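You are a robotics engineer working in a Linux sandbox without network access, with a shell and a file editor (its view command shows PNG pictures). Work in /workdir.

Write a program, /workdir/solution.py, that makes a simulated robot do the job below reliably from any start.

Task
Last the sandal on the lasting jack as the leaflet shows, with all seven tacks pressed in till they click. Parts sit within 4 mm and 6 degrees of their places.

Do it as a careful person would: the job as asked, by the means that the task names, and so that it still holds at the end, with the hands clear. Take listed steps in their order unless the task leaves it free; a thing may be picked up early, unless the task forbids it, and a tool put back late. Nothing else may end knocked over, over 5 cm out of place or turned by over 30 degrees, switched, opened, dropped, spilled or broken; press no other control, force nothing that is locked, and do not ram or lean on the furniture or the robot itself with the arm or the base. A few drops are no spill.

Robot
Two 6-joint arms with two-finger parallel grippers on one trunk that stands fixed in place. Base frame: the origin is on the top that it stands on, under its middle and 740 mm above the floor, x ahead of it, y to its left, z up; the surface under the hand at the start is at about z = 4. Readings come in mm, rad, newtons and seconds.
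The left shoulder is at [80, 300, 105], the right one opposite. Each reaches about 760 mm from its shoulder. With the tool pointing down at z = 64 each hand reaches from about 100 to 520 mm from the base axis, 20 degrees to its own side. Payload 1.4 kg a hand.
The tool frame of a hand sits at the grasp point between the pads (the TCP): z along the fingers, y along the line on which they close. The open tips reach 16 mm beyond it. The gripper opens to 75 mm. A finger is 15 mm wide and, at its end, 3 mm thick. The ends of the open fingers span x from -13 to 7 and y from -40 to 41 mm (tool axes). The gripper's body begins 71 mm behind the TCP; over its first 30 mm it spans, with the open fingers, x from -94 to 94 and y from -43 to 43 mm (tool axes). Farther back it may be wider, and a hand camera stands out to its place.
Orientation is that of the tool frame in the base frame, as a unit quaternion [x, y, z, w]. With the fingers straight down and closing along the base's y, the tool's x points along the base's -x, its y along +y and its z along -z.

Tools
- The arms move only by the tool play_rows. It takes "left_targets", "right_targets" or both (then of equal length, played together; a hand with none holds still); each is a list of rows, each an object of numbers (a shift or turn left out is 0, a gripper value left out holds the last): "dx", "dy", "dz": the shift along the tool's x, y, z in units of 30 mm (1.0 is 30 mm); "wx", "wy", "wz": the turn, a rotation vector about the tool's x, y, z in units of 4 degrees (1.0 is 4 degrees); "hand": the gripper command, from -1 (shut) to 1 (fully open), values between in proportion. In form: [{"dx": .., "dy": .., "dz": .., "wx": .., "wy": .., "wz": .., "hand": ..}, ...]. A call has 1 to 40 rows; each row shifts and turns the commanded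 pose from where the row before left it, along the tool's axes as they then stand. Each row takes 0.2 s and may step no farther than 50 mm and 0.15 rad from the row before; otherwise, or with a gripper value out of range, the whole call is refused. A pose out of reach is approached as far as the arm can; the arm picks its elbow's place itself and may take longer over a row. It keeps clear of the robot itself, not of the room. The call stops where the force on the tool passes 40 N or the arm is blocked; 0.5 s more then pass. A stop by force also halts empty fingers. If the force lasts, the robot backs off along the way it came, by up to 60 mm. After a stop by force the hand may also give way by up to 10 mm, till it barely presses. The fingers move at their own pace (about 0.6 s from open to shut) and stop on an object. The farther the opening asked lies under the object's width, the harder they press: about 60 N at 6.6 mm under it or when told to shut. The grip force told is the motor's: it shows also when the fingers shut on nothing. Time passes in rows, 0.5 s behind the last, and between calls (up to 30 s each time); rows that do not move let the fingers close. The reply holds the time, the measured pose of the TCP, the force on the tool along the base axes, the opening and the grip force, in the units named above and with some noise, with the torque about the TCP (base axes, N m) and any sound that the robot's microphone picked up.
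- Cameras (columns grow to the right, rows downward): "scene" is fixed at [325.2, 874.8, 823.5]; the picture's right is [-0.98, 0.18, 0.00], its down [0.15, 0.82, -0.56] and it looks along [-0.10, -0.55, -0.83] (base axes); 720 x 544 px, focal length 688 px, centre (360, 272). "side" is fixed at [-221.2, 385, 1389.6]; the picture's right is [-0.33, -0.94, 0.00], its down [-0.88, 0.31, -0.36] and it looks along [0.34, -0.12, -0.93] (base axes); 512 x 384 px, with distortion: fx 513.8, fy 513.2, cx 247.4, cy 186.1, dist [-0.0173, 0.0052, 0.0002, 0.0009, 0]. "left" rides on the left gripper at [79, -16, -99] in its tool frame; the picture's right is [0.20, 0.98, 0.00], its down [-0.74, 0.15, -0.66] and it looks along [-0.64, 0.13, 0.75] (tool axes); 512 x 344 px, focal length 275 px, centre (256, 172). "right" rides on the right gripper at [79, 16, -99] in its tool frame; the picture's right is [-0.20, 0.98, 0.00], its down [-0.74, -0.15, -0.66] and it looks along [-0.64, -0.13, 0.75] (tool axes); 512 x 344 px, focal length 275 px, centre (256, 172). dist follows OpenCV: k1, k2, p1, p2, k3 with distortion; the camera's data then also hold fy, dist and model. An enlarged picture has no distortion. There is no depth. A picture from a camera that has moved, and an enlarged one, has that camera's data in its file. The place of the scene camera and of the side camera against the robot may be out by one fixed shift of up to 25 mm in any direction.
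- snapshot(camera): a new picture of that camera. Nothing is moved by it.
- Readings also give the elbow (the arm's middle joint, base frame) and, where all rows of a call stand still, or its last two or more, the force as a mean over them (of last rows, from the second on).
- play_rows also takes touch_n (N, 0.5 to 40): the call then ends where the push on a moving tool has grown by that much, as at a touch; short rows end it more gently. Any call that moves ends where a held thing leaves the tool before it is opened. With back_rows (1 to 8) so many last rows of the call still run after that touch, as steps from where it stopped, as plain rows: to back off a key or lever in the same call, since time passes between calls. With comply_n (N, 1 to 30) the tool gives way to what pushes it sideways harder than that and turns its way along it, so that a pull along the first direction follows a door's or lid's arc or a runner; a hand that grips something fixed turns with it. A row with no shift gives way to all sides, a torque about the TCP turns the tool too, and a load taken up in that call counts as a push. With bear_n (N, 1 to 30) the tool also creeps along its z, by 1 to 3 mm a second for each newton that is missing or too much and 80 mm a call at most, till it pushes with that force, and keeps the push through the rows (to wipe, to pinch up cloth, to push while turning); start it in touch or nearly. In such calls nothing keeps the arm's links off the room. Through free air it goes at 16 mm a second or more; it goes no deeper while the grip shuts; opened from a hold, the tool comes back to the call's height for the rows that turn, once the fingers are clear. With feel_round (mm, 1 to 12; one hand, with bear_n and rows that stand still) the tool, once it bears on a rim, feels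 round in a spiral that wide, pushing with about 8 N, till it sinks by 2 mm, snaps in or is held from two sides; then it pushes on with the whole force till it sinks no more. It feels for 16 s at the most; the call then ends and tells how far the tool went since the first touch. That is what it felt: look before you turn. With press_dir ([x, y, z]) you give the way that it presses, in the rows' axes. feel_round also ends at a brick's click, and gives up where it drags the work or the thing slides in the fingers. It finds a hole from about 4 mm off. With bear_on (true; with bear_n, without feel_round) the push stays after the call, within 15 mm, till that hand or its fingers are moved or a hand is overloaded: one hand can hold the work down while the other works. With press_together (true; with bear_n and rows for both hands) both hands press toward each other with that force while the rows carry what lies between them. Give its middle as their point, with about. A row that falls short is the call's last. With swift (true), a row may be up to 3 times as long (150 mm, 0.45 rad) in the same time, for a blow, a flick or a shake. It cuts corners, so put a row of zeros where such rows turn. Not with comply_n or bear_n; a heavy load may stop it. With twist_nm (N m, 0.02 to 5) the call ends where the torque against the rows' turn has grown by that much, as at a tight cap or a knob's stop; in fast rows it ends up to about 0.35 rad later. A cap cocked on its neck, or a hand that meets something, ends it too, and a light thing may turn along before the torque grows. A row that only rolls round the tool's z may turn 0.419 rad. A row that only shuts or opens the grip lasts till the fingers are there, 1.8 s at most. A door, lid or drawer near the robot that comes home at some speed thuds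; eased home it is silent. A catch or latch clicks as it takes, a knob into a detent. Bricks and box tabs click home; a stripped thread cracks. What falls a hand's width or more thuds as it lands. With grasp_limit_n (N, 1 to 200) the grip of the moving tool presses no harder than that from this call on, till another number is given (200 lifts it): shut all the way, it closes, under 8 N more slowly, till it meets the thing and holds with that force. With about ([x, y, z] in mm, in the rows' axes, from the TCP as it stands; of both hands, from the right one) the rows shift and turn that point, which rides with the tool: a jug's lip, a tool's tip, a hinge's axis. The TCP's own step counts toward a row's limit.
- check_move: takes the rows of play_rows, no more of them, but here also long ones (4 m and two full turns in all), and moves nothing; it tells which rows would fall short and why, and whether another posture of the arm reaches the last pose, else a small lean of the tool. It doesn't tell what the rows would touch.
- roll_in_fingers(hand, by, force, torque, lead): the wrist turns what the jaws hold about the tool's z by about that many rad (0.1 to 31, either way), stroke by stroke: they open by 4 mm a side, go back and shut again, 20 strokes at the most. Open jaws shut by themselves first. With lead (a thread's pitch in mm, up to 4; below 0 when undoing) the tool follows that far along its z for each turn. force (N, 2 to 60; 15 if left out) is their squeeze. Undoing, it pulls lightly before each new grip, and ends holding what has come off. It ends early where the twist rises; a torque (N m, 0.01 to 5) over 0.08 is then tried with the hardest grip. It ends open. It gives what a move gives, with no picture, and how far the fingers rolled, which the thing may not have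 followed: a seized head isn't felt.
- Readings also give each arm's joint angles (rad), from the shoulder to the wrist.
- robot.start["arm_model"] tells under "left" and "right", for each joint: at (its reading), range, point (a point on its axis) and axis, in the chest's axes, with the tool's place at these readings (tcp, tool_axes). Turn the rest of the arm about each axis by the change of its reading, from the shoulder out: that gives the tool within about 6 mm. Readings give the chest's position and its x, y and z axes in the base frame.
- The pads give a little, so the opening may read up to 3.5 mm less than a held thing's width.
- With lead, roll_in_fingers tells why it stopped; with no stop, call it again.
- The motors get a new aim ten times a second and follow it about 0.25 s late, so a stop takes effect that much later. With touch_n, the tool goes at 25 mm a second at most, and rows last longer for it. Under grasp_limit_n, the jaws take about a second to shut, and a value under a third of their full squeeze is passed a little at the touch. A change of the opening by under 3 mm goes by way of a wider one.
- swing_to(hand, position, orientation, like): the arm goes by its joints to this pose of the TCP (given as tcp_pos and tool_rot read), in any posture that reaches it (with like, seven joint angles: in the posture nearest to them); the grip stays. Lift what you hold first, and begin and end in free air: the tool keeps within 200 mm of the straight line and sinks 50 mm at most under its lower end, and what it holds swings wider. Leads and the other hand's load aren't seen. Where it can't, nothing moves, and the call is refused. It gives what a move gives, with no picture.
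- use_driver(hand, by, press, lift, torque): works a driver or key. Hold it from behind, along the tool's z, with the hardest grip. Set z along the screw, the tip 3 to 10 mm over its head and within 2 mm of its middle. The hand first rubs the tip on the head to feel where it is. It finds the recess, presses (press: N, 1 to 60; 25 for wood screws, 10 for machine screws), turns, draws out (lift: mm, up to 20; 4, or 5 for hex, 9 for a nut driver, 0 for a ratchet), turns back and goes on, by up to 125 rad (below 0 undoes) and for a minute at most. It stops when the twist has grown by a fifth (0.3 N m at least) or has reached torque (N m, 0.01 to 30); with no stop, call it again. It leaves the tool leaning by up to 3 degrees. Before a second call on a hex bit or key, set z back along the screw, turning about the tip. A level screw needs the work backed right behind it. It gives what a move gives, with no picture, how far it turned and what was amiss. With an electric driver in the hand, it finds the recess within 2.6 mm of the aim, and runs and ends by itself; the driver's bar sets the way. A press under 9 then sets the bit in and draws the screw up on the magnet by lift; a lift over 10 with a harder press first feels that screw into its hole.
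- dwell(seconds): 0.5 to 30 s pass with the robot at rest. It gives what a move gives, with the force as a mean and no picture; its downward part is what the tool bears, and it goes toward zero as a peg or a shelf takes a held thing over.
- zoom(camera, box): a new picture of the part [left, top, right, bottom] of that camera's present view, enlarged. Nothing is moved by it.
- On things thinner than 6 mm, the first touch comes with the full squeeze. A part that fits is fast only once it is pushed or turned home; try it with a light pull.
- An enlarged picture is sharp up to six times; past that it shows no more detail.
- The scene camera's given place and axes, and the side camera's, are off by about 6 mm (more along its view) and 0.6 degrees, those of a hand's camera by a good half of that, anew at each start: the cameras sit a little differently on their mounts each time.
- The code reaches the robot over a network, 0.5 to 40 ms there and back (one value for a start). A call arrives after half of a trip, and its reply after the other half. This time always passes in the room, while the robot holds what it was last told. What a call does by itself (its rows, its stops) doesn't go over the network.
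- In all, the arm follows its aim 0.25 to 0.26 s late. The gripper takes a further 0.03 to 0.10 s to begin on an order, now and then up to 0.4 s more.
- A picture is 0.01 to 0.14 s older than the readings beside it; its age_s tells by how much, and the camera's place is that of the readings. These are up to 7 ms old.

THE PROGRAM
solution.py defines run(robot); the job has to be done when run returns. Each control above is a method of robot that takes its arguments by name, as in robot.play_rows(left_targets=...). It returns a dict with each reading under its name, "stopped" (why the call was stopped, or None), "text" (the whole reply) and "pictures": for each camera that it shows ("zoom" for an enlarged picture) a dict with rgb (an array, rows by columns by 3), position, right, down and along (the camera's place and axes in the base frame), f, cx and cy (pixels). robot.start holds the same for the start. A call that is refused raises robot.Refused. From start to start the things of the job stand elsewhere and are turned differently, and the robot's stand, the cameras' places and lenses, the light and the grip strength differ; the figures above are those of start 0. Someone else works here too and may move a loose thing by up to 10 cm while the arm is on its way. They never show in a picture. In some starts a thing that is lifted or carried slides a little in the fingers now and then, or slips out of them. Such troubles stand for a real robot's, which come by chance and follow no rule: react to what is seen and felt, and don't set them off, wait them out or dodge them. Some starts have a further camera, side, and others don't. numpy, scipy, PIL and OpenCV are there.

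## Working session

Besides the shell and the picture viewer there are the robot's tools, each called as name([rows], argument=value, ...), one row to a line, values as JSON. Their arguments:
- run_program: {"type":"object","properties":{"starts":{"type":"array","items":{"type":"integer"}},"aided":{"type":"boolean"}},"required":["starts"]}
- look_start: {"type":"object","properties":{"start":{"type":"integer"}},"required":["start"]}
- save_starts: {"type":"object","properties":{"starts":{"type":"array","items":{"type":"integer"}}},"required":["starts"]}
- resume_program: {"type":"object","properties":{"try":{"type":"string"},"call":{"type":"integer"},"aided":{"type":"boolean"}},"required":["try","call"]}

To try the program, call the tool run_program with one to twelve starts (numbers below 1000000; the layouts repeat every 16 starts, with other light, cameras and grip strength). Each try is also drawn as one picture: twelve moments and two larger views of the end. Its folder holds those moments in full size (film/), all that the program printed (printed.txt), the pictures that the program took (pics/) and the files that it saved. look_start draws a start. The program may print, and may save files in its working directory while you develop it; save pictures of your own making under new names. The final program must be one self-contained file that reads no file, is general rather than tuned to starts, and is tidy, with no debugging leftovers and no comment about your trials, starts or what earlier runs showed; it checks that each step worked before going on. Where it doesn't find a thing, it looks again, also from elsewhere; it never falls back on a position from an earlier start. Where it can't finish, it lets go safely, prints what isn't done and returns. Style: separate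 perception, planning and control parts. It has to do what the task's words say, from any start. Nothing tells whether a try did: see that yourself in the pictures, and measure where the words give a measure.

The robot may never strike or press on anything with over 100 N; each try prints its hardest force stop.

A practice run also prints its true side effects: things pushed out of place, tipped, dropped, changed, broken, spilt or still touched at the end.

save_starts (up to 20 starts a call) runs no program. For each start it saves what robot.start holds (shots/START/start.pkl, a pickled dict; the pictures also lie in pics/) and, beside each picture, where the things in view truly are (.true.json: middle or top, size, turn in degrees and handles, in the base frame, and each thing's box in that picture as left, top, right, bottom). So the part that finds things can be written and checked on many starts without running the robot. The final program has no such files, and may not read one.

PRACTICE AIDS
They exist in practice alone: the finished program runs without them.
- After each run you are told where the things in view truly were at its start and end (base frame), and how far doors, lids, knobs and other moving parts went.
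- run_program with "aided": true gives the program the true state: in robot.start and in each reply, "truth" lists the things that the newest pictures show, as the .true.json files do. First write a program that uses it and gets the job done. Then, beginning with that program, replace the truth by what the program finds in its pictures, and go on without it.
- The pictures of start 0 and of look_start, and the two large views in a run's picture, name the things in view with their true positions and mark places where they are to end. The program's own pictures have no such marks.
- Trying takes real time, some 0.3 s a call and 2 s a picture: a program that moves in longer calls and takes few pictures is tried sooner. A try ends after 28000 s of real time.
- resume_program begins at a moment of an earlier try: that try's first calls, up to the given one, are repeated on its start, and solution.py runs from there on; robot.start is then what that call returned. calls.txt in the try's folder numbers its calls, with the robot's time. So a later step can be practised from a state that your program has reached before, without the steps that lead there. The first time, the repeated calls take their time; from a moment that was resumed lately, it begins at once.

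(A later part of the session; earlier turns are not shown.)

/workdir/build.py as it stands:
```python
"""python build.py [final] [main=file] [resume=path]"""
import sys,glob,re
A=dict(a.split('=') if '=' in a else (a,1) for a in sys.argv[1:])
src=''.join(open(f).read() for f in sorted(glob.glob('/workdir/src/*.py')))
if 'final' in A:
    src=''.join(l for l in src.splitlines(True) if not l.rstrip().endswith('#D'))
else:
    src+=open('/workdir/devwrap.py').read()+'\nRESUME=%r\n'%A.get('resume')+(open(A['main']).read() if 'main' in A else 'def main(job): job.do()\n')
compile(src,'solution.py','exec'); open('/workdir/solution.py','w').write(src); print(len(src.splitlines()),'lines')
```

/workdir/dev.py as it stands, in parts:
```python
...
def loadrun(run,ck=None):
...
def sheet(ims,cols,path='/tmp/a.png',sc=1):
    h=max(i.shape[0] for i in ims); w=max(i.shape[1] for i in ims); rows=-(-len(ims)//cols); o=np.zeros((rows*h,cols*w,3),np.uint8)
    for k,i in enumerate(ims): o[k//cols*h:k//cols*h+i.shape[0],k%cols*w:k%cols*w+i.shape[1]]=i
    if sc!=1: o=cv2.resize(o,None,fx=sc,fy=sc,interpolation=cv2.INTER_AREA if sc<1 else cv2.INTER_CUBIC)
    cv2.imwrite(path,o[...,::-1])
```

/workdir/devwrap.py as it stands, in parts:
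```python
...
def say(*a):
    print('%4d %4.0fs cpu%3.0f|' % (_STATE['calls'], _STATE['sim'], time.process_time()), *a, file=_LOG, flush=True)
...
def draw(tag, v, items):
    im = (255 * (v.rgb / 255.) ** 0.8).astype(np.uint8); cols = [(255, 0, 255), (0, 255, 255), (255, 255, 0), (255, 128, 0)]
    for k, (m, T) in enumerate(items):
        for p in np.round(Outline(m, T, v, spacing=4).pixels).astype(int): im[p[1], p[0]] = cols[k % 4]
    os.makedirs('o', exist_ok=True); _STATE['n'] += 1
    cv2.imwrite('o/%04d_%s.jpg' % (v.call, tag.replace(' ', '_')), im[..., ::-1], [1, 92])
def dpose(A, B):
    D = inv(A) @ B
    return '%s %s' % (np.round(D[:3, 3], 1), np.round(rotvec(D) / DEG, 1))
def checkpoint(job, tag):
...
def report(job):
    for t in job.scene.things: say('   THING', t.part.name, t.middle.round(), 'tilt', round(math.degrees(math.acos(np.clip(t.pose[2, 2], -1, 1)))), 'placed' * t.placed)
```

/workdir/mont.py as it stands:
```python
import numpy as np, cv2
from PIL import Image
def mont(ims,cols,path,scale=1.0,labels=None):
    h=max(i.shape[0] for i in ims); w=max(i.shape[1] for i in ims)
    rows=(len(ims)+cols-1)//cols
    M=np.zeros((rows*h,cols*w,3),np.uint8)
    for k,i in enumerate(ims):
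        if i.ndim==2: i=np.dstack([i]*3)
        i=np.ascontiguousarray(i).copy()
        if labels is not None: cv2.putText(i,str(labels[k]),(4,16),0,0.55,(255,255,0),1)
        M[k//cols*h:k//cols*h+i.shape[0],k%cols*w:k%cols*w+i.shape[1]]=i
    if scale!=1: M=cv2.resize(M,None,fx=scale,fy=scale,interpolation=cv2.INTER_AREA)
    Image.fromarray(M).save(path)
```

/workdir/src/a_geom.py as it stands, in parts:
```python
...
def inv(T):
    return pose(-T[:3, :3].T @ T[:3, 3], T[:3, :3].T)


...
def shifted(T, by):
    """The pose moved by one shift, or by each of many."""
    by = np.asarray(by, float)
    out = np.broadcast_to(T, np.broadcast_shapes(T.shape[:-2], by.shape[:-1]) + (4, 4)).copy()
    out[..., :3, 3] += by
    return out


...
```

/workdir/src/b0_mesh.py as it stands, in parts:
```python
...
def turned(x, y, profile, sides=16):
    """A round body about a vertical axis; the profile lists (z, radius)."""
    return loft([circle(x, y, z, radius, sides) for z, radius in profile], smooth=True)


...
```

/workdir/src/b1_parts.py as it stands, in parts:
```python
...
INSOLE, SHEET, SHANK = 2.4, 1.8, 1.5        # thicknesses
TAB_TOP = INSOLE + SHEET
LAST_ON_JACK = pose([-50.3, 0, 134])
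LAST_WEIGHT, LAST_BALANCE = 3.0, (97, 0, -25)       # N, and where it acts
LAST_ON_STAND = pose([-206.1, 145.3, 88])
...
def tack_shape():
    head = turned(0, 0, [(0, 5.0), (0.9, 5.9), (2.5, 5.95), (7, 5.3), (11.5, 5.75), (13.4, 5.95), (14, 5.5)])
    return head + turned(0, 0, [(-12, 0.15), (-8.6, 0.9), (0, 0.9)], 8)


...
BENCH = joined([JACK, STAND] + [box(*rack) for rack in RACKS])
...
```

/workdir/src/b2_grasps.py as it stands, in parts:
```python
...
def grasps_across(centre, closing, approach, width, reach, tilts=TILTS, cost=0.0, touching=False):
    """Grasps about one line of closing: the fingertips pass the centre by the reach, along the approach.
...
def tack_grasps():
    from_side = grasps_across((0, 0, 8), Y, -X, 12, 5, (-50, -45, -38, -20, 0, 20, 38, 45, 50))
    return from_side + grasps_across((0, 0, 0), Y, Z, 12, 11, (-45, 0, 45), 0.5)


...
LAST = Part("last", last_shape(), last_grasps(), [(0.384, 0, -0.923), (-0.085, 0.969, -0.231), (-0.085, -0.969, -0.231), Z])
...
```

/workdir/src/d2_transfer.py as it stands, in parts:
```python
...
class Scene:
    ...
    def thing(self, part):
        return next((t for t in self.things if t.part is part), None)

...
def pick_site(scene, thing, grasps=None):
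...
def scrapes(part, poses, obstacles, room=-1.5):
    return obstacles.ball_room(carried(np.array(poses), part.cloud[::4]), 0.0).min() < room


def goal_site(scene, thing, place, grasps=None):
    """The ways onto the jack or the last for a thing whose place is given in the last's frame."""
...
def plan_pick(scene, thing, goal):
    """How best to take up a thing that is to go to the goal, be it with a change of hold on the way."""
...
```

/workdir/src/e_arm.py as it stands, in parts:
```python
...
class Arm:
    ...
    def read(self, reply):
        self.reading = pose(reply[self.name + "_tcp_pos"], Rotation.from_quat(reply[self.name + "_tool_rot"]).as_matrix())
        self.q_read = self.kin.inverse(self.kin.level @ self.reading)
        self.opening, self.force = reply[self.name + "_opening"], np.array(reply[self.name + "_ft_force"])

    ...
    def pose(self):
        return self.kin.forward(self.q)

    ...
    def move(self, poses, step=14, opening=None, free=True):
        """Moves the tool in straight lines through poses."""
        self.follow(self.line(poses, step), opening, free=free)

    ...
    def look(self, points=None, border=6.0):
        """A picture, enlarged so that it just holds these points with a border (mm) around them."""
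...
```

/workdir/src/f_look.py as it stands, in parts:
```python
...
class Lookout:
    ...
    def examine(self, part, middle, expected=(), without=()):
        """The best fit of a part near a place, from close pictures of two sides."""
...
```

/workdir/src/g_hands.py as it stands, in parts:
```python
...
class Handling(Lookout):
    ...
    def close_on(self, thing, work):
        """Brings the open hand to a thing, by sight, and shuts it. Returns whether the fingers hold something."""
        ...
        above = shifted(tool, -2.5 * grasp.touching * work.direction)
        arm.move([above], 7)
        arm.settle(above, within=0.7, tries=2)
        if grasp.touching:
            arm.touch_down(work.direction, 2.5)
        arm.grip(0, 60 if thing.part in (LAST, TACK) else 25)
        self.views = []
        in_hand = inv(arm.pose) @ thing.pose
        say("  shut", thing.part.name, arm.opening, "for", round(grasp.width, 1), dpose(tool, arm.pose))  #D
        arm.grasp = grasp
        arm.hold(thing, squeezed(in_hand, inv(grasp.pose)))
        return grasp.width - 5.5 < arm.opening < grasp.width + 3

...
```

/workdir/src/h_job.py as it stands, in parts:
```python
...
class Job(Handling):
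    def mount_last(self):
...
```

View /tmp/a.png

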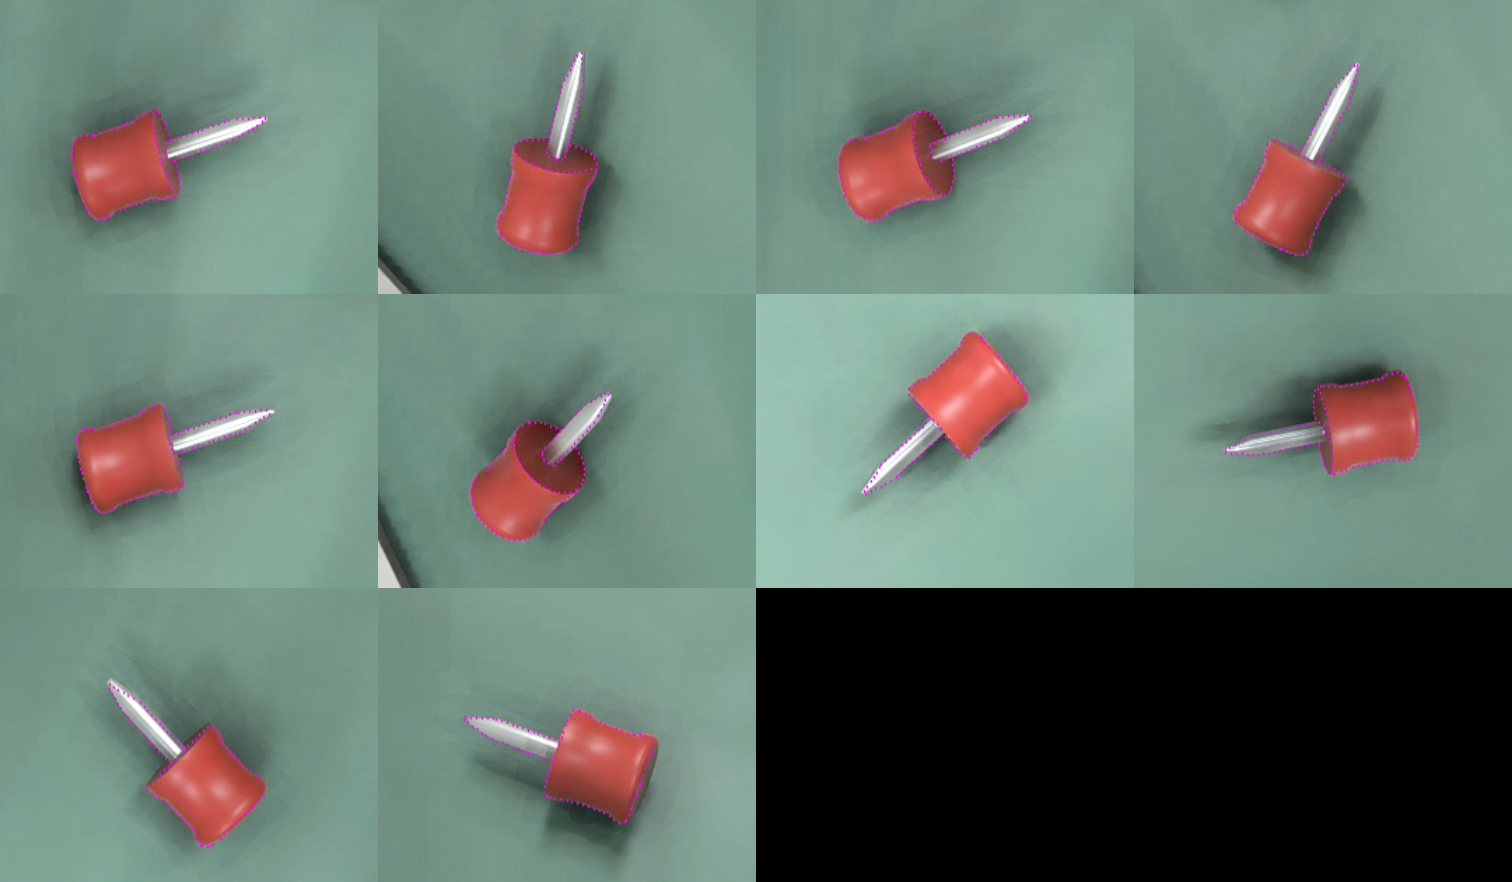

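```bash
cd /workdir; python - <<'E'
import re
def sub(f,a,b):
    s=open(f).read(); assert s.count(a)==1,(f,a,s.count(a)); open(f,'w').write(s.replace(a,b))
sub('src/b1_parts.py','''[(0, 5.0), (0.9, 5.9), (2.5, 5.95), (7, 5.3), (11.5, 5.75), (13.4, 5.95), (14, 5.5)])
    return head + turned(0, 0, [(-12, 0.15), (-8.6, 0.9), (0, 0.9)], 8)''','''[(0, 5.95), (0.85, 6.05), (3, 5.6), (6, 5.4), (9, 5.5), (11.1, 6.05), (12, 5.4)])
    return head + turned(0, 0, [(-TACK_PIN, 0.15), (-9.7, 1.4), (0, 1.4)], 8)''')
sub('src/b1_parts.py','TAB_TOP = INSOLE + SHEET\n','TAB_TOP = INSOLE + SHEET\nTACK_PIN, TACK_HEAD = 14.0, 12.0\n')
sub('src/b2_grasps.py','grasps_across((0, 0, 8), Y, -X','grasps_across((0, 0, 7), Y, -X')
sub('src/b2_grasps.py','grasps_across((0, 0, 0), Y, Z, 12, 11,','grasps_across((0, 0, 0), Y, Z, 12, 9.5,')
sub('src/g_hands.py','arm.opening < grasp.width + 3','arm.opening < grasp.width * 1.1 + 3')
sub('src/g_hands.py','arm.opening, "for"','arm.opening, _STATE["reply"][arm.name + "_gripper_force"], "for"')
E
cat > sub.py <<'E'
def sub(f,a,b):
    f='/workdir/'+f if '/' in f or f.endswith('.py') else __import__('glob').glob('/workdir/src/'+f+'*.py')[0]
    s=open(f).read(); assert s.count(a)==1,(f,a,s.count(a)); open(f,'w').write(s.replace(a,b))
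E
cat > exp/m3.py <<'E'
def main(job):
    job.mount_last(); report(job)
    f=job.examine(LAST,job.scene.thing(LAST).middle,[job.scene.thing(LAST).pose],[job.scene.thing(LAST)])
    say(dpose(job.scene.jack,f.pose))
E
python build.py main=exp/m3.py resume=/workdir/runs/014_start2/ck/0074.pkl
```

```text
2513 lines
```

resume_program(try="014_start2", call=74)

```text
start 2: the program ran to its end; ended at 186 s after 10 calls; force stops 1, the hardest at 40 N; side effects: jack last is still touched; picture: runs/015_start2/film.png
truly, at the start (base frame, mm): flat-soled last middle [423.0, 127.0, 56.0], turned -90.0 degrees; punched insole middle [413.0, -143.0, 15.0], turned -90.0 degrees; short shank middle [499.0, -163.0, 1.0], turned -156.0 degrees; pink vamp strap middle [367.0, 88.0, 17.0], turned 22.0 degrees; glitter toe band middle [125.0, -108.0, 16.0], turned 66.0 degrees; gold heel piece middle [145.0, 32.0, 14.0], turned -105.0 degrees; lasting tack middle [346.0, -87.0, 6.0], turned 18.0 degrees; lasting tack middle [210.0, -99.0, 6.0], turned 26.0 degrees; lasting tack middle [181.0, 302.0, 6.0], turned -167.0 degrees; lasting tack middle [510.0, 169.0, 6.0], turned -107.0 degrees; lasting tack middle [518.0, -29.0, 6.0], turned 117.0 degrees; lasting tack middle [189.0, 106.0, 6.0], turned 90.0 degrees; lasting tack middle [332.0, 315.0, 6.0], turned -172.0 degrees; jewel stud middle [438.0, -394.0, 22.0], turned 0.0 degrees; bent shank middle [258.0, -372.0, 35.0], turned 0.0 degrees; tall silver strap middle [470.0, -462.0, 34.0], turned 0.0 degrees
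truly, at the end (base frame, mm): flat-soled last middle [423.0, 127.0, 56.0], turned -90.0 degrees; punched insole middle [413.0, -143.0, 15.0], turned -90.0 degrees; short shank middle [499.0, -163.0, 1.0], turned -156.0 degrees; pink vamp strap middle [367.0, 88.0, 17.0], turned 22.0 degrees; glitter toe band middle [125.0, -108.0, 16.0], turned 66.0 degrees; gold heel piece middle [145.0, 32.0, 14.0], turned -105.0 degrees; lasting tack middle [346.0, -87.0, 6.0], turned 18.0 degrees; lasting tack middle [210.0, -99.0, 6.0], turned 26.0 degrees; lasting tack middle [181.0, 302.0, 6.0], turned -167.0 degrees; lasting tack middle [510.0, 169.0, 6.0], turned -107.0 degrees; lasting tack middle [518.0, -29.0, 6.0], turned 117.0 degrees; lasting tack middle [189.0, 106.0, 6.0], turned 90.0 degrees; lasting tack middle [332.0, 315.0, 6.0], turned -172.0 degrees; tall silver strap middle [470.0, -462.0, 34.0], turned 0.0 degrees; padded heel pin middle [498.0, -546.0, 33.0], turned 0.0 degrees; jewel stud middle [438.0, -394.0, 22.0], turned 0.0 degrees
f.follow(self.line(poses, step), opening, free=free)
    ~~~~~~~~~~~^^^^^^^^^^^^^^^^^^^^^^^^^^^^^^^^^^^^^^^^^^^^
  File "solution.py", line 2004, in follow
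    self.play(self.kin.forward(np.array(commands)), opening)
    ~~~~~~~~~^^^^^^^^^^^^^^^^^^^^^^^^^^^^^^^^^^^^^^^^^^^^^^^
  File "solution.py", line 1985, in play
    raise Trouble(f"the {self.name} arm was stopped: {reply['stopped']}")
<run_path>.Trouble: the left arm was stopped: stopped in row 12 (left hand): the force on the tool passed its limit at 40 N (the readings are from after the stop); the commanded pose is now the measured one
```

```bash
cd /workdir; cat runs/015_start2/log.txt | cut -c1-420 | grep -v '^  File\|^    ' ; tail -n 12 runs/015_start2/calls.txt; ls runs/015_start2/o runs/015_start2/film
```

```text
  74    0s cpu  1| PICK last left width 54.1 open 75.0 cost 0.00 [-0.01 -0.5  -0.87]
  77  178s cpu  2|   refit last 0.87 0.46 [-0.8 -0.6  0.4] [ 0.5 -0.7 -0.1] [-0.3 -0.2  0. ]
  79  179s cpu  2|   refit last 0.84 1.05 [ 0.1  0.2 -0.1] [-0.1  0.   0.1] [0.1 0.1 0. ]
  83  184s cpu  2|   shut last 57.7 55.3 for 54.1 [-0.1  0.6 -1. ] [ 0.  -0.2 -0.6]
  84  186s cpu  2| TEXT ['stops so far: 1, the hardest at 40 N', 'stopped in row 12 (left hand): the force on the tool passed its limit at 40 N (the readings are from after the stop); the commanded pose is now the measured one']
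  84  186s cpu  2| Traceback (most recent call last):
<run_path>.Trouble: the left arm was stopped: stopped in row 12 (left hand): the force on the tool passed its limit at 40 N (the readings are from after the stop); the commanded pose is now the measured one

  84  186s cpu  2| CHECKPOINT end
  84  186s cpu  2| real 94.47735810279846
73 166.5 s play_rows
74 166.6 s snapshot
75 172.9 s play_rows
76 177.5 s play_rows
77 177.5 s zoom
78 179.1 s play_rows
79 179.1 s zoom
80 180.7 s play_rows
81 181.4 s play_rows
82 182.1 s play_rows
83 183.6 s play_rows
84 186.4 s play_rows
runs/015_start2/film:
00_0s.png
01_12s.png
02_33s.png
03_38s.png
04_51s.png
05_78s.png
06_101s.png
07_118s.png
08_132s.png
09_140s.png
10_167s.png
11_186s.png

runs/015_start2/o:
0077_refit.jpg
0079_refit.jpg
```

```bash
cd /workdir; cat > exp/m3.py <<'E'
def main(job):
    last=job.scene.thing(LAST)
    work=plan_pick(job.scene,last,goal_site(job.scene,last,pose()))
    arm=work.arm
    job.close_on(last,work); checkpoint(job,'shut')
    start=arm.pose; L=last.pose.copy()
    say('last',L,'tool in last',inv(L)@start)
    v=arm.look(); draw('a',v,[(LAST.mesh,last.pose)])
    for z in (0,1,2,4,6,9,12,16,20,26):
        arm.move([shifted(start,z*Z)],4,free=False)
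        say(z,dpose(L,last.pose),arm.force,_STATE['reply']['left_wrist_torque'],arm.opening)
        if np.linalg.norm(arm.force)>22: break
    v=arm.look(); draw('a',v,[(LAST.mesh,last.pose),(BENCH,job.scene.jack)])
E
python build.py main=exp/m3.py resume=/workdir/runs/014_start2/ck/0074.pkl
```

```text
2522 lines
```

resume_program(try="014_start2", call=74)

```text
start 2: the program ran to its end; ended at 196 s after 21 calls; force stops 0; side effects: jack last is still touched; picture: runs/016_start2/film.png
truly, at the start (base frame, mm): flat-soled last middle [423.0, 127.0, 56.0], turned -90.0 degrees; punched insole middle [413.0, -143.0, 15.0], turned -90.0 degrees; short shank middle [499.0, -163.0, 1.0], turned -156.0 degrees; pink vamp strap middle [367.0, 88.0, 17.0], turned 22.0 degrees; glitter toe band middle [125.0, -108.0, 16.0], turned 66.0 degrees; gold heel piece middle [145.0, 32.0, 14.0], turned -105.0 degrees; lasting tack middle [346.0, -87.0, 6.0], turned 18.0 degrees; lasting tack middle [210.0, -99.0, 6.0], turned 26.0 degrees; lasting tack middle [181.0, 302.0, 6.0], turned -167.0 degrees; lasting tack middle [510.0, 169.0, 6.0], turned -107.0 degrees; lasting tack middle [518.0, -29.0, 6.0], turned 117.0 degrees; lasting tack middle [189.0, 106.0, 6.0], turned 90.0 degrees; lasting tack middle [332.0, 315.0, 6.0], turned -172.0 degrees; jewel stud middle [438.0, -394.0, 22.0], turned 0.0 degrees; bent shank middle [258.0, -372.0, 35.0], turned 0.0 degrees; tall silver strap middle [470.0, -462.0, 34.0], turned 0.0 degrees
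truly, at the end (base frame, mm): flat-soled last middle [423.0, 128.0, 80.0], turned -90.0 degrees; punched insole middle [413.0, -143.0, 15.0], turned -90.0 degrees; short shank middle [499.0, -163.0, 1.0], turned -156.0 degrees; pink vamp strap middle [367.0, 88.0, 17.0], turned 22.0 degrees; glitter toe band middle [125.0, -108.0, 16.0], turned 66.0 degrees; gold heel piece middle [145.0, 32.0, 14.0], turned -105.0 degrees; lasting tack middle [346.0, -87.0, 6.0], turned 18.0 degrees; lasting tack middle [210.0, -99.0, 6.0], turned 26.0 degrees; lasting tack middle [181.0, 302.0, 6.0], turned -167.0 degrees; lasting tack middle [510.0, 169.0, 6.0], turned -107.0 degrees; lasting tack middle [518.0, -29.0, 6.0], turned 117.0 degrees; lasting tack middle [189.0, 106.0, 6.0], turned 90.0 degrees; lasting tack middle [332.0, 315.0, 6.0], turned -172.0 degrees; tall silver strap middle [470.0, -462.0, 34.0], turned 0.0 degrees; padded heel pin middle [498.0, -546.0, 33.0], turned 0.0 degrees; jewel stud middle [438.0, -394.0, 22.0], turned 0.0 degrees
```

```bash
cd /workdir; cat > lg <<'E'
#!/bin/bash
d=$(ls -d /workdir/runs/${1:-[0-9]}* | tail -1); echo $d
cat $d/log.txt | cut -c1-${W:-230} | grep -v '^  File\|^    ' | tail -n ${2:-70}
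E
chmod +x lg; ./lg
```

```text
/workdir/runs/016_start2
  77  178s cpu  2|   refit last 0.87 0.46 [-0.8 -0.9  0.3] [ 0.7 -0.6 -0.2] [-0.1 -0.3 -0. ]
  79  179s cpu  2|   refit last 0.85 1.02 [ 0.4  0.6 -0.3] [-0.5 -0.  -0.1] [-0.1  0.1  0.2]
  83  184s cpu  2|   shut last 58.6 56.1 for 54.1 [-1.4  0.7 -0.1] [0.  0.1 0.3]
  83  184s cpu  2| CHECKPOINT shut
  83  184s cpu  2| last [[ -0.03   1.     0.   431.11]
 [ -1.    -0.03  -0.   230.1 ]
 [ -0.    -0.     1.    88.26]
 [  0.     0.     0.     1.  ]] tool in last [[ -0.87  -0.     0.5   89.06]
 [  0.     1.     0.    -0.14]
 [ -0.5   -0.    -0.87 -10.46]
 [  0.     0.     0.     1.  ]]
  85  185s cpu  2| 0 [0.  0.3 0.4] [ 0.   0.  -0.2] [ 1.2  0.8 -2.7] [0.01, 0.02, -0.03] 58.6
  86  186s cpu  2| 1 [ 0.  -0.2  0.6] [-0.1  0.1  0.2] [ 0.2  0.  -4.5] [-0.01, 0.02, -0.03] 58.6
  87  186s cpu  2| 2 [ 0.5 -0.2  0.3] [ 0.2  0.  -0. ] [ 1.1  0.1 -3.6] [0.03, 0.06, -0.03] 58.6
  88  188s cpu  2| 4 [-0.2  0.1  1.1] [-0.   0.  -0.1] [-5.3 -0.4 -5.6] [0.06, -0.04, 0.04] 58.6
  89  189s cpu  2| 6 [0.1 0.2 5.9] [-0.3  0.   0.1] [-0.8 -0.1 -5.1] [0.02, 0.02, 0.02] 58.6
  90  190s cpu  2| 9 [-0.2  0.3  7.7] [-0.2  0.1  0.1] [-5.1  0.6 -7.1] [0.01, -0.02, 0.05] 58.6
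  91  191s cpu  2| 12 [-0.3  0.5  9. ] [-0.3 -0.1  0. ] [ 0.9 -0.5 -4.2] [0.02, -0.01, -0.01] 58.6
  92  193s cpu  2| 16 [ 0.4 -0.1 12.6] [-0.3  0.2 -0. ] [-3.   1.8 -7.2] [-0.01, -0.01, -0.03] 58.6
  93  194s cpu  2| 20 [-0.   0.2 18.7] [-0.2  0.2 -0.2] [-0.8 -0.6 -4.6] [0.02, -0.03, 0.04] 58.6
  94  196s cpu  2| 26 [-0.7  0.3 23.7] [-0.4 -0.3  0. ] [ 0.  -0.1 -5.2] [0.02, -0.02, 0.0] 58.6
  95  196s cpu  2| CHECKPOINT end
  95  196s cpu  2| real 19.28501558303833
```

```bash
cd /workdir; python - <<'E'
from dev import *
job,V=loadrun('014_start2','0074')
last=job.scene.thing(LAST)
print([w[:,:3,3]-last.pose[:3,3] for w in pick_site(job.scene,last).ways][:1])
fs=sorted(glob.glob('runs/016_start2/o/*_a.jpg'))
sheet([cv2.imread(f)[...,::-1] for f in fs],2,sc=1.4)
E
```

```text
[array([[ 0., 70., 40.],
       [ 0., 50., 10.],
       [ 0., 20.,  6.],
       [ 0.,  0.,  0.]])]
```

View /tmp/a.png

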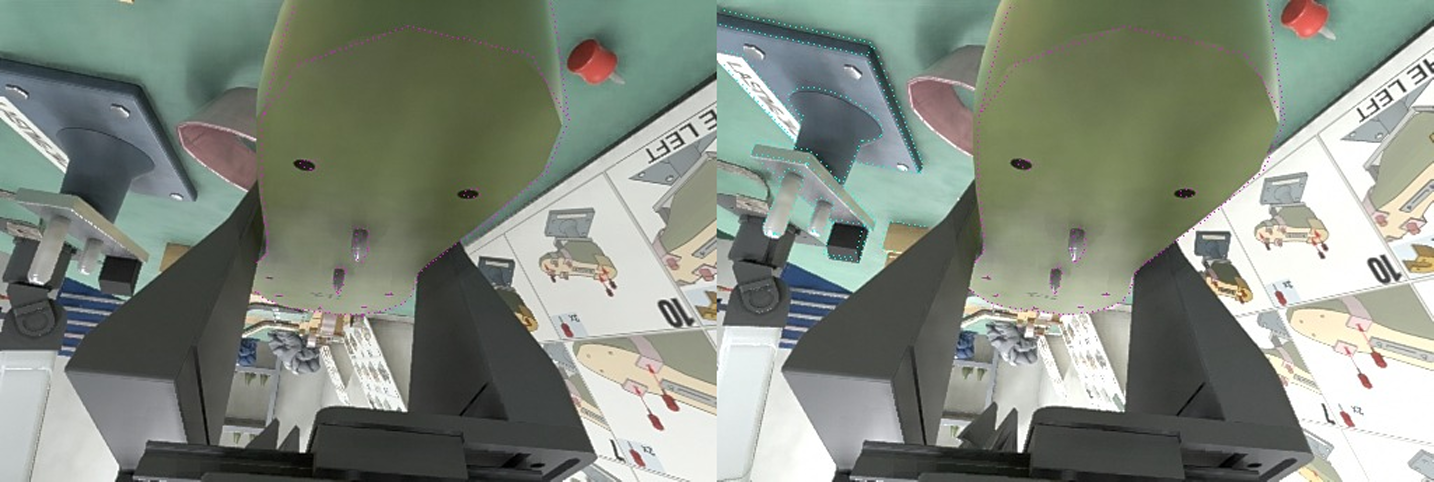

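```bash
cd /workdir; python - <<'E'
from sub import sub
sub('d2','if not thing.placed and scrapes(','if not thing.placed and not (part is LAST and thing.pose[2, 2] > 0.98) and scrapes(')
sub('b2','((88, 0), (76, 0.3), (60, 0.8))','((74, 0), (62, 0.2), (86, 0.4), (48, 0.8))')
sub('b1','LAST_BALANCE = 3.0,','LAST_BALANCE = 4.0,')
E
cat > exp/m3.py <<'E'
def main(job):
    job.mount_last(); report(job)
    f=job.examine(LAST,job.scene.thing(LAST).middle,[job.scene.thing(LAST).pose],[job.scene.thing(LAST)])
    say(dpose(job.scene.jack,f.pose))
E
python build.py main=exp/m3.py resume=/workdir/runs/014_start2/ck/0074.pkl
```

```text
2513 lines
```

resume_program(try="014_start2", call=74)

```text
start 2: the program ran to its end; ended at 222 s after 33 calls; force stops 0; side effects: none; picture: runs/017_start2/film.png
truly, at the start (base frame, mm): flat-soled last middle [423.0, 127.0, 56.0], turned -90.0 degrees; punched insole middle [413.0, -143.0, 15.0], turned -90.0 degrees; short shank middle [499.0, -163.0, 1.0], turned -156.0 degrees; pink vamp strap middle [367.0, 88.0, 17.0], turned 22.0 degrees; glitter toe band middle [125.0, -108.0, 16.0], turned 66.0 degrees; gold heel piece middle [145.0, 32.0, 14.0], turned -105.0 degrees; lasting tack middle [346.0, -87.0, 6.0], turned 18.0 degrees; lasting tack middle [210.0, -99.0, 6.0], turned 26.0 degrees; lasting tack middle [181.0, 302.0, 6.0], turned -167.0 degrees; lasting tack middle [510.0, 169.0, 6.0], turned -107.0 degrees; lasting tack middle [518.0, -29.0, 6.0], turned 117.0 degrees; lasting tack middle [189.0, 106.0, 6.0], turned 90.0 degrees; lasting tack middle [332.0, 315.0, 6.0], turned -172.0 degrees; jewel stud middle [438.0, -394.0, 22.0], turned 0.0 degrees; bent shank middle [258.0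, -372.0, 35.0], turned 0.0 degrees; tall silver strap middle [470.0, -462.0, 34.0], turned 0.0 degrees
truly, at the end (base frame, mm): flat-soled last middle [280.0, -33.0, 117.0], turned -89.0 degrees; punched insole middle [413.0, -143.0, 15.0], turned -90.0 degrees; short shank middle [499.0, -163.0, 1.0], turned -156.0 degrees; pink vamp strap middle [367.0, 88.0, 17.0], turned 22.0 degrees; glitter toe band middle [125.0, -108.0, 16.0], turned 66.0 degrees; gold heel piece middle [145.0, 32.0, 14.0], turned -105.0 degrees; lasting tack middle [346.0, -87.0, 6.0], turned 18.0 degrees; lasting tack middle [210.0, -99.0, 6.0], turned 26.0 degrees; lasting tack middle [181.0, 302.0, 6.0], turned -167.0 degrees; lasting tack middle [510.0, 169.0, 6.0], turned -107.0 degrees; lasting tack middle [518.0, -29.0, 6.0], turned 117.0 degrees; lasting tack middle [189.0, 106.0, 6.0], turned 90.0 degrees; lasting tack middle [332.0, 315.0, 6.0], turned -172.0 degrees; tall silver strap middle [470.0, -462.0, 34.0], turned 0.0 degrees; padded heel pin middle [498.0, -546.0, 33.0], turned 0.0 degrees; jewel stud middle [438.0, -394.0, 22.0], turned 0.0 degrees
```

```bash
cd /workdir; ./lg
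```

```text
/workdir/runs/017_start2
  74    0s cpu  2| PICK last left width 51.6 open 75.0 cost 0.00 [-0.02 -0.7  -0.71]
  77  178s cpu  2|   refit last 0.73 0.46 [-0.7 -0.5  0.2] [ 0.5 -0.9  0.2] [-0.2 -0.   0.2]
  79  179s cpu  2|   refit last 0.65 1.13 [-0.5  2.5  0.5] [-2.4 -0.4  0.8] [-0.2  0.2 -0. ]
  83  184s cpu  2|   shut last 51.7 55.9 for 51.6 [ 0.9  0.4 -1.7] [-0.4  0.2  0.2]
  85  186s cpu  2|   in hand last 0.67 0.69 [-0.9 -0.1 -0.7] [ 0.9 -0.1  0.2]
  85  186s cpu  2| CHECKPOINT last held
  88  188s cpu  2|   in hand last 0.66 1.03 [ 0.4 -0.6  3.5] [ 1.7 -0.9 -0.4]
  88  188s cpu  3|   base 0.68 0.12 doubt 0.45 [-0.3 -2.9  2. ] [ 2.9 -0.3  2. ] [-0.  -0.   0.4]
  91  191s cpu  3|   in hand last 0.64 1.02 [-0.1 -0.1  0.6] [ 0.  -0.1 -0.1]
  91  191s cpu  3|   base 0.47 0.26 doubt 0.63 [ 0.  -0.3 -0.1] [ 0.2 -0.  -0.1] [-0.  0.  0.]
  94  194s cpu  3|   settled [ 0.  -0.6  0.6] [ 0.4 -0.   0.4]
  94  194s cpu  3| CHECKPOINT last lined up
  95  196s cpu  3|   short [-0.3  2.7  3.9] [-0.4  2.   3.7] [ 0.3 -0.2  0.6] [-1.7  1.7 -3.6]
  96  198s cpu  3|   short [ 1.7  2.1 10. ] [0.8 1.2 8.9] [ 0.9 -1.2  0.1] [1.  2.4 2.1]
  97  200s cpu  3|   short [ 3.4  2.1 16.2] [ 2.1  0.7 14.7] [ 1.5 -1.7  0.3] [-0.8  2.9  5.6]
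  98  202s cpu  3|   short [ 5.4  1.4 18.8] [ 3.1  0.4 16. ] [ 1.1 -3.1  0.2] [-2.   3.3  6. ]
  99  205s cpu  3|   short [ 4.6  2.2 22.6] [ 2.2  0.8 19.7] [ 1.5 -3.3  0.2] [-0.3  5.3  8.2]
 100  207s cpu  3|   short [ 5.   1.9 25.5] [ 2.6  0.3 22.7] [ 1.9 -3.1  0.3] [-6.4  8.8  6.1]
 103  211s cpu  3|    THING last [282. -44. 127.] tilt 4 placed
 103  211s cpu  3|    THING insole [ 411. -151.   12.] tilt 3 
 103  211s cpu  3|    THING heel piece [148.  29.  16.] tilt 3 
 103  211s cpu  3|    THING toe band [ 125. -110.   16.] tilt 12 
 103  211s cpu  3|    THING vamp strap [371.  80.  18.] tilt 78 
 103  211s cpu  3|    THING shank [ 497. -173.   -1.] tilt 1 
 103  211s cpu  3|    THING tack [341. 307.   5.] tilt 90 
 103  211s cpu  3|    THING tack [193. 103.   6.] tilt 90 
 103  211s cpu  3|    THING tack [346. -93.   4.] tilt 90 
 103  211s cpu  3|    THING tack [ 211. -103.    5.] tilt 89 
 107  222s cpu  5|   examined last [282. -44. 127.] [281. -41. 127.] 0.6 0.5
 107  222s cpu  5| [-46.8   3.9 155.3] [ 0.  -2.  -1.2]
 107  222s cpu  5| CHECKPOINT end
 107  222s cpu  5| real 47.989317417144775
```

```bash
cd /workdir; cat > ov <<'E'
#!/usr/bin/env python
import sys,glob,cv2,numpy as np
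d=sorted(glob.glob('/workdir/runs/%s*'%(sys.argv[1] if sys.argv[1]!='-' else '[0-9]')))[-1]
fs=[f for p in sys.argv[2:] for f in sorted(glob.glob(d+'/o/'+p+'*'))]
print([f.split('/')[-1][:-4] for f in fs])
ims=[cv2.putText(cv2.imread(f),f.split('/')[-1][:-4],(3,14),0,0.5,(0,255,255),1) for f in fs]
cols=min(len(ims),3 if len(ims)!=4 else 2); h,w=ims[0].shape[:2]; o=np.zeros((-(-len(ims)//cols)*h,cols*w,3),np.uint8)
for k,i in enumerate(ims): o[k//cols*h:k//cols*h+h,k%cols*w:k%cols*w+w]=i
if cols<3: o=cv2.resize(o,None,fx=1.3,fy=1.3,interpolation=cv2.INTER_CUBIC)
cv2.imwrite('/tmp/a.png',o)
E
chmod +x ov; ./ov - '*refit' '*base'
```

```text
['0077_refit', '0079_refit', '0087_base', '0088_base', '0090_base', '0091_base']
```

View /tmp/a.png

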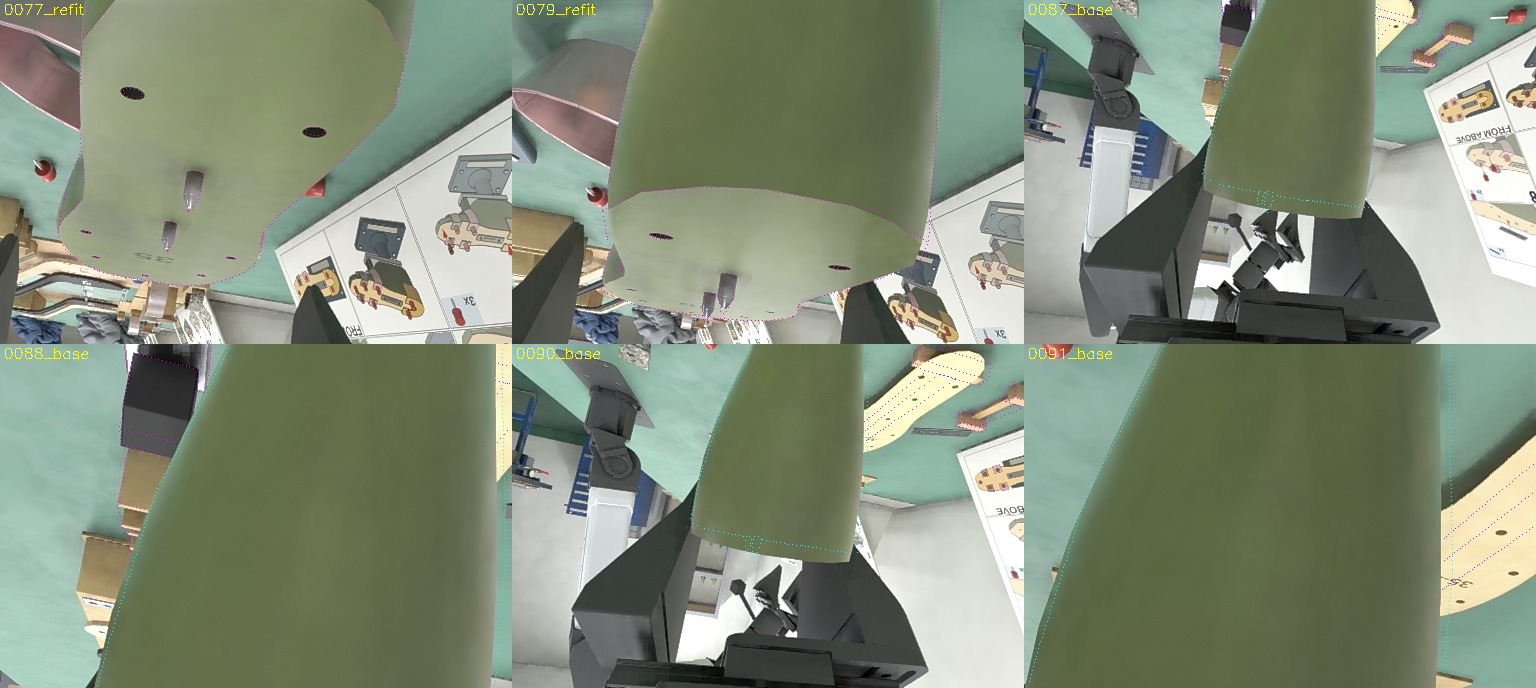

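```bash
cd /workdir; sed -n 1,135p src/c1_calib.py
```

```text
# ======================================================================
# Perception: pictures and the calibration of arms and hand cameras
# ======================================================================

class Calibration:
    """Where an arm and its camera truly are, given what the motors read."""

    SIGMA = np.r_[[2 * DEG] * 6, [4.0] * 3, [0.45 * DEG] * 3, 0.3]
    GIVE = np.array([0, 0.045, 0.08, 0.42, 0.55, 0.8]) * DEG     # per N m of gravity
    PLAY = np.array([0.12, 0.01, 0, 0, 0, 0.01]) * DEG

    def __init__(self, kin, told_mount):
        self.kin, self.told_mount = kin, told_mount
        self.values, self.bench_hue = np.zeros(len(self.SIGMA)), np.zeros(2, np.float32)

    def gravity(self, q):
        p, axes, T = self.kin.joint_lines(q)
        hand = T[..., :3, :3] @ np.array([-35.0, 0, -85]) + T[..., :3, 3]
        links = [(1.3, (p[..., 1, :] + p[..., 2, :]) / 2), (1.0, (p[..., 2, :] + p[..., 3, :]) / 2),
                 (0.45, (p[..., 3, :] + p[..., 4, :]) / 2), (0.35, p[..., 5, :]), (0.6, hand)]
        torque = np.zeros(np.shape(q))
        for j, (mass, centre) in enumerate(links):
            each = (np.cross(centre[..., None, :] - p, -0.0098 * mass * Z) * axes).sum(-1)
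            torque[..., :j + 2] += each[..., :j + 2]
        return torque

    def error(self, q, heading=0, values=None):
        values = self.values if values is None else values
        return values[:6] + (1 + values[12]) * self.GIVE * self.gravity(q) - self.PLAY * heading

    def mount(self, values=None):
        return self.told_mount @ twist((self.values if values is None else values)[6:12])

    def tool(self, q, heading=0, values=None):
        return self.kin.forward(q + self.error(q, heading, values))

    def joints(self, T):
        """The readings at which the tool truly has the pose T."""
        q = self.kin.inverse(T)
        return q - self.error(q)


class Viewpoint:
    """What a hand's camera sees from one pose of the tool. Pixel centres have whole coordinates."""

    def __init__(self, picture, tool, mount, opening, load=None):
        self.f, self.centre = picture["f"], np.array([picture["cx"], picture["cy"]]) - 0.5
        self.size = np.array(picture["rgb"].shape[1::-1])
        self.tool, self.pose, self.opening, self.load = tool, tool @ mount, opening, load

    def project(self, points):
        c = apply(inv(self.pose), points)
        return self.f * c[..., :2] / np.maximum(c[..., 2:], 1.0) + self.centre

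    def rays(self, pixels):
        flat = (np.asarray(pixels, float) - self.centre) / self.f
        return unit(np.concatenate([flat, np.ones_like(flat[..., :1])], -1)) @ self.pose[:3, :3].T

    def on_level(self, pixels, z):
        rays, eye = self.rays(pixels), self.pose[:3, 3]
        return eye + rays * (z - eye[2]) / np.minimum(rays[..., 2:], -0.02)

    def blockers(self):
        """The shapes of the hand and of what it holds, with their poses."""
        hand = [(hand_shape(round(self.opening)), self.tool)]
        return hand + ([(self.load[0], self.tool @ self.load[1])] if self.load else [])

    def inside(self, pixels, border=0):
        return ((pixels >= border) & (pixels <= self.size - 1 - border)).all(-1)


class View(Viewpoint):
    """One picture of a hand's camera. Pictures of one stand were taken without a move between them."""

    def __init__(self, picture, calibration, heading, opening, stand, load=None):
        super().__init__(picture, np.eye(4), np.eye(4), opening, load)
        self.rgb, self.told, self.cache = picture["rgb"], told_pose(picture), {}
        self.calibration, self.heading, self.stand = calibration, heading, stand
        self.update()

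    def update(self):
        cal = self.calibration
        self.q = cal.kin.inverse(cal.kin.level @ self.told @ inv(cal.told_mount))
        self.tool = cal.tool(self.q, self.heading)
        self.pose = self.tool @ cal.mount()


def silhouette(view, mesh, T):
    """The pixels that a posed shape covers."""
    mask = np.zeros(view.rgb.shape[:2], np.uint8)
    corners = apply(inv(view.pose) @ T, mesh.points)[mesh.faces]
    corners = corners[(corners[:, :, 2] > 5).all(1)]
    for triangle in (8 * (view.f * corners[..., :2] / corners[..., 2:] + view.centre)).clip(-1e5, 1e5).astype(np.int32):
        cv2.fillConvexPoly(mask, triangle, 1, shift=3)
    return mask > 0


def hand_mask(view, border=1.0):
    """The pixels that the hand and its load cover, with a border of about so many mm."""
    if ("hand", border) not in view.cache:
        mask = np.any([silhouette(view, mesh, T) for mesh, T in view.blockers()], 0)
        view.cache["hand", border] = cv2.distanceTransform((~mask).astype(np.uint8), cv2.DIST_L2, 3) < border * view.f / 100
    return view.cache["hand", border]


def told_pose(picture):
    axes = np.column_stack([picture["right"], picture["down"], picture["along"]])
    return pose(picture["position"], Rotation.from_matrix(axes).as_matrix())


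def nearest_point(origins, rays):
    across = np.eye(3) - rays[:, :, None] * rays[:, None, :]
    return np.linalg.solve(across.sum(0) + 1e-9 * np.eye(3), np.einsum("nij,nj->i", across, origins))


def keypoints(view):
    grey = cv2.resize(cv2.cvtColor(view.rgb, cv2.COLOR_RGB2GRAY), None, fx=2, fy=2, interpolation=cv2.INTER_CUBIC)
    mask = cv2.resize((~hand_mask(view, 7.0)).astype(np.uint8), grey.shape[::-1], interpolation=cv2.INTER_NEAREST)
    found, marks = cv2.SIFT_create(1500, contrastThreshold=0.015).detectAndCompute(grey, mask)
    if len(found) < 2:
        return np.zeros((0, 2)), np.zeros((0, 128), np.float32)
    pixels = (np.array([k.pt for k in found]) - 0.75) / 2
    return pixels, np.sqrt(marks / np.maximum(marks.sum(1, keepdims=True), 1))


def link_keypoints(views, features, tolerance, ratio):
    """Pairs (view, keypoint, view, keypoint) that look alike and whose rays meet near the bench."""
    rays = [v.rays(f[0]).astype(np.float32) for v, f in zip(views, features)]
    pairs = []
    for i, j in itertools.combinations(range(len(views)), 2):
        if min(len(rays[i]), len(rays[j])) < 10:
            continue
        A, B = views[i].pose[:3, 3], views[j].pose[:3, 3]
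```

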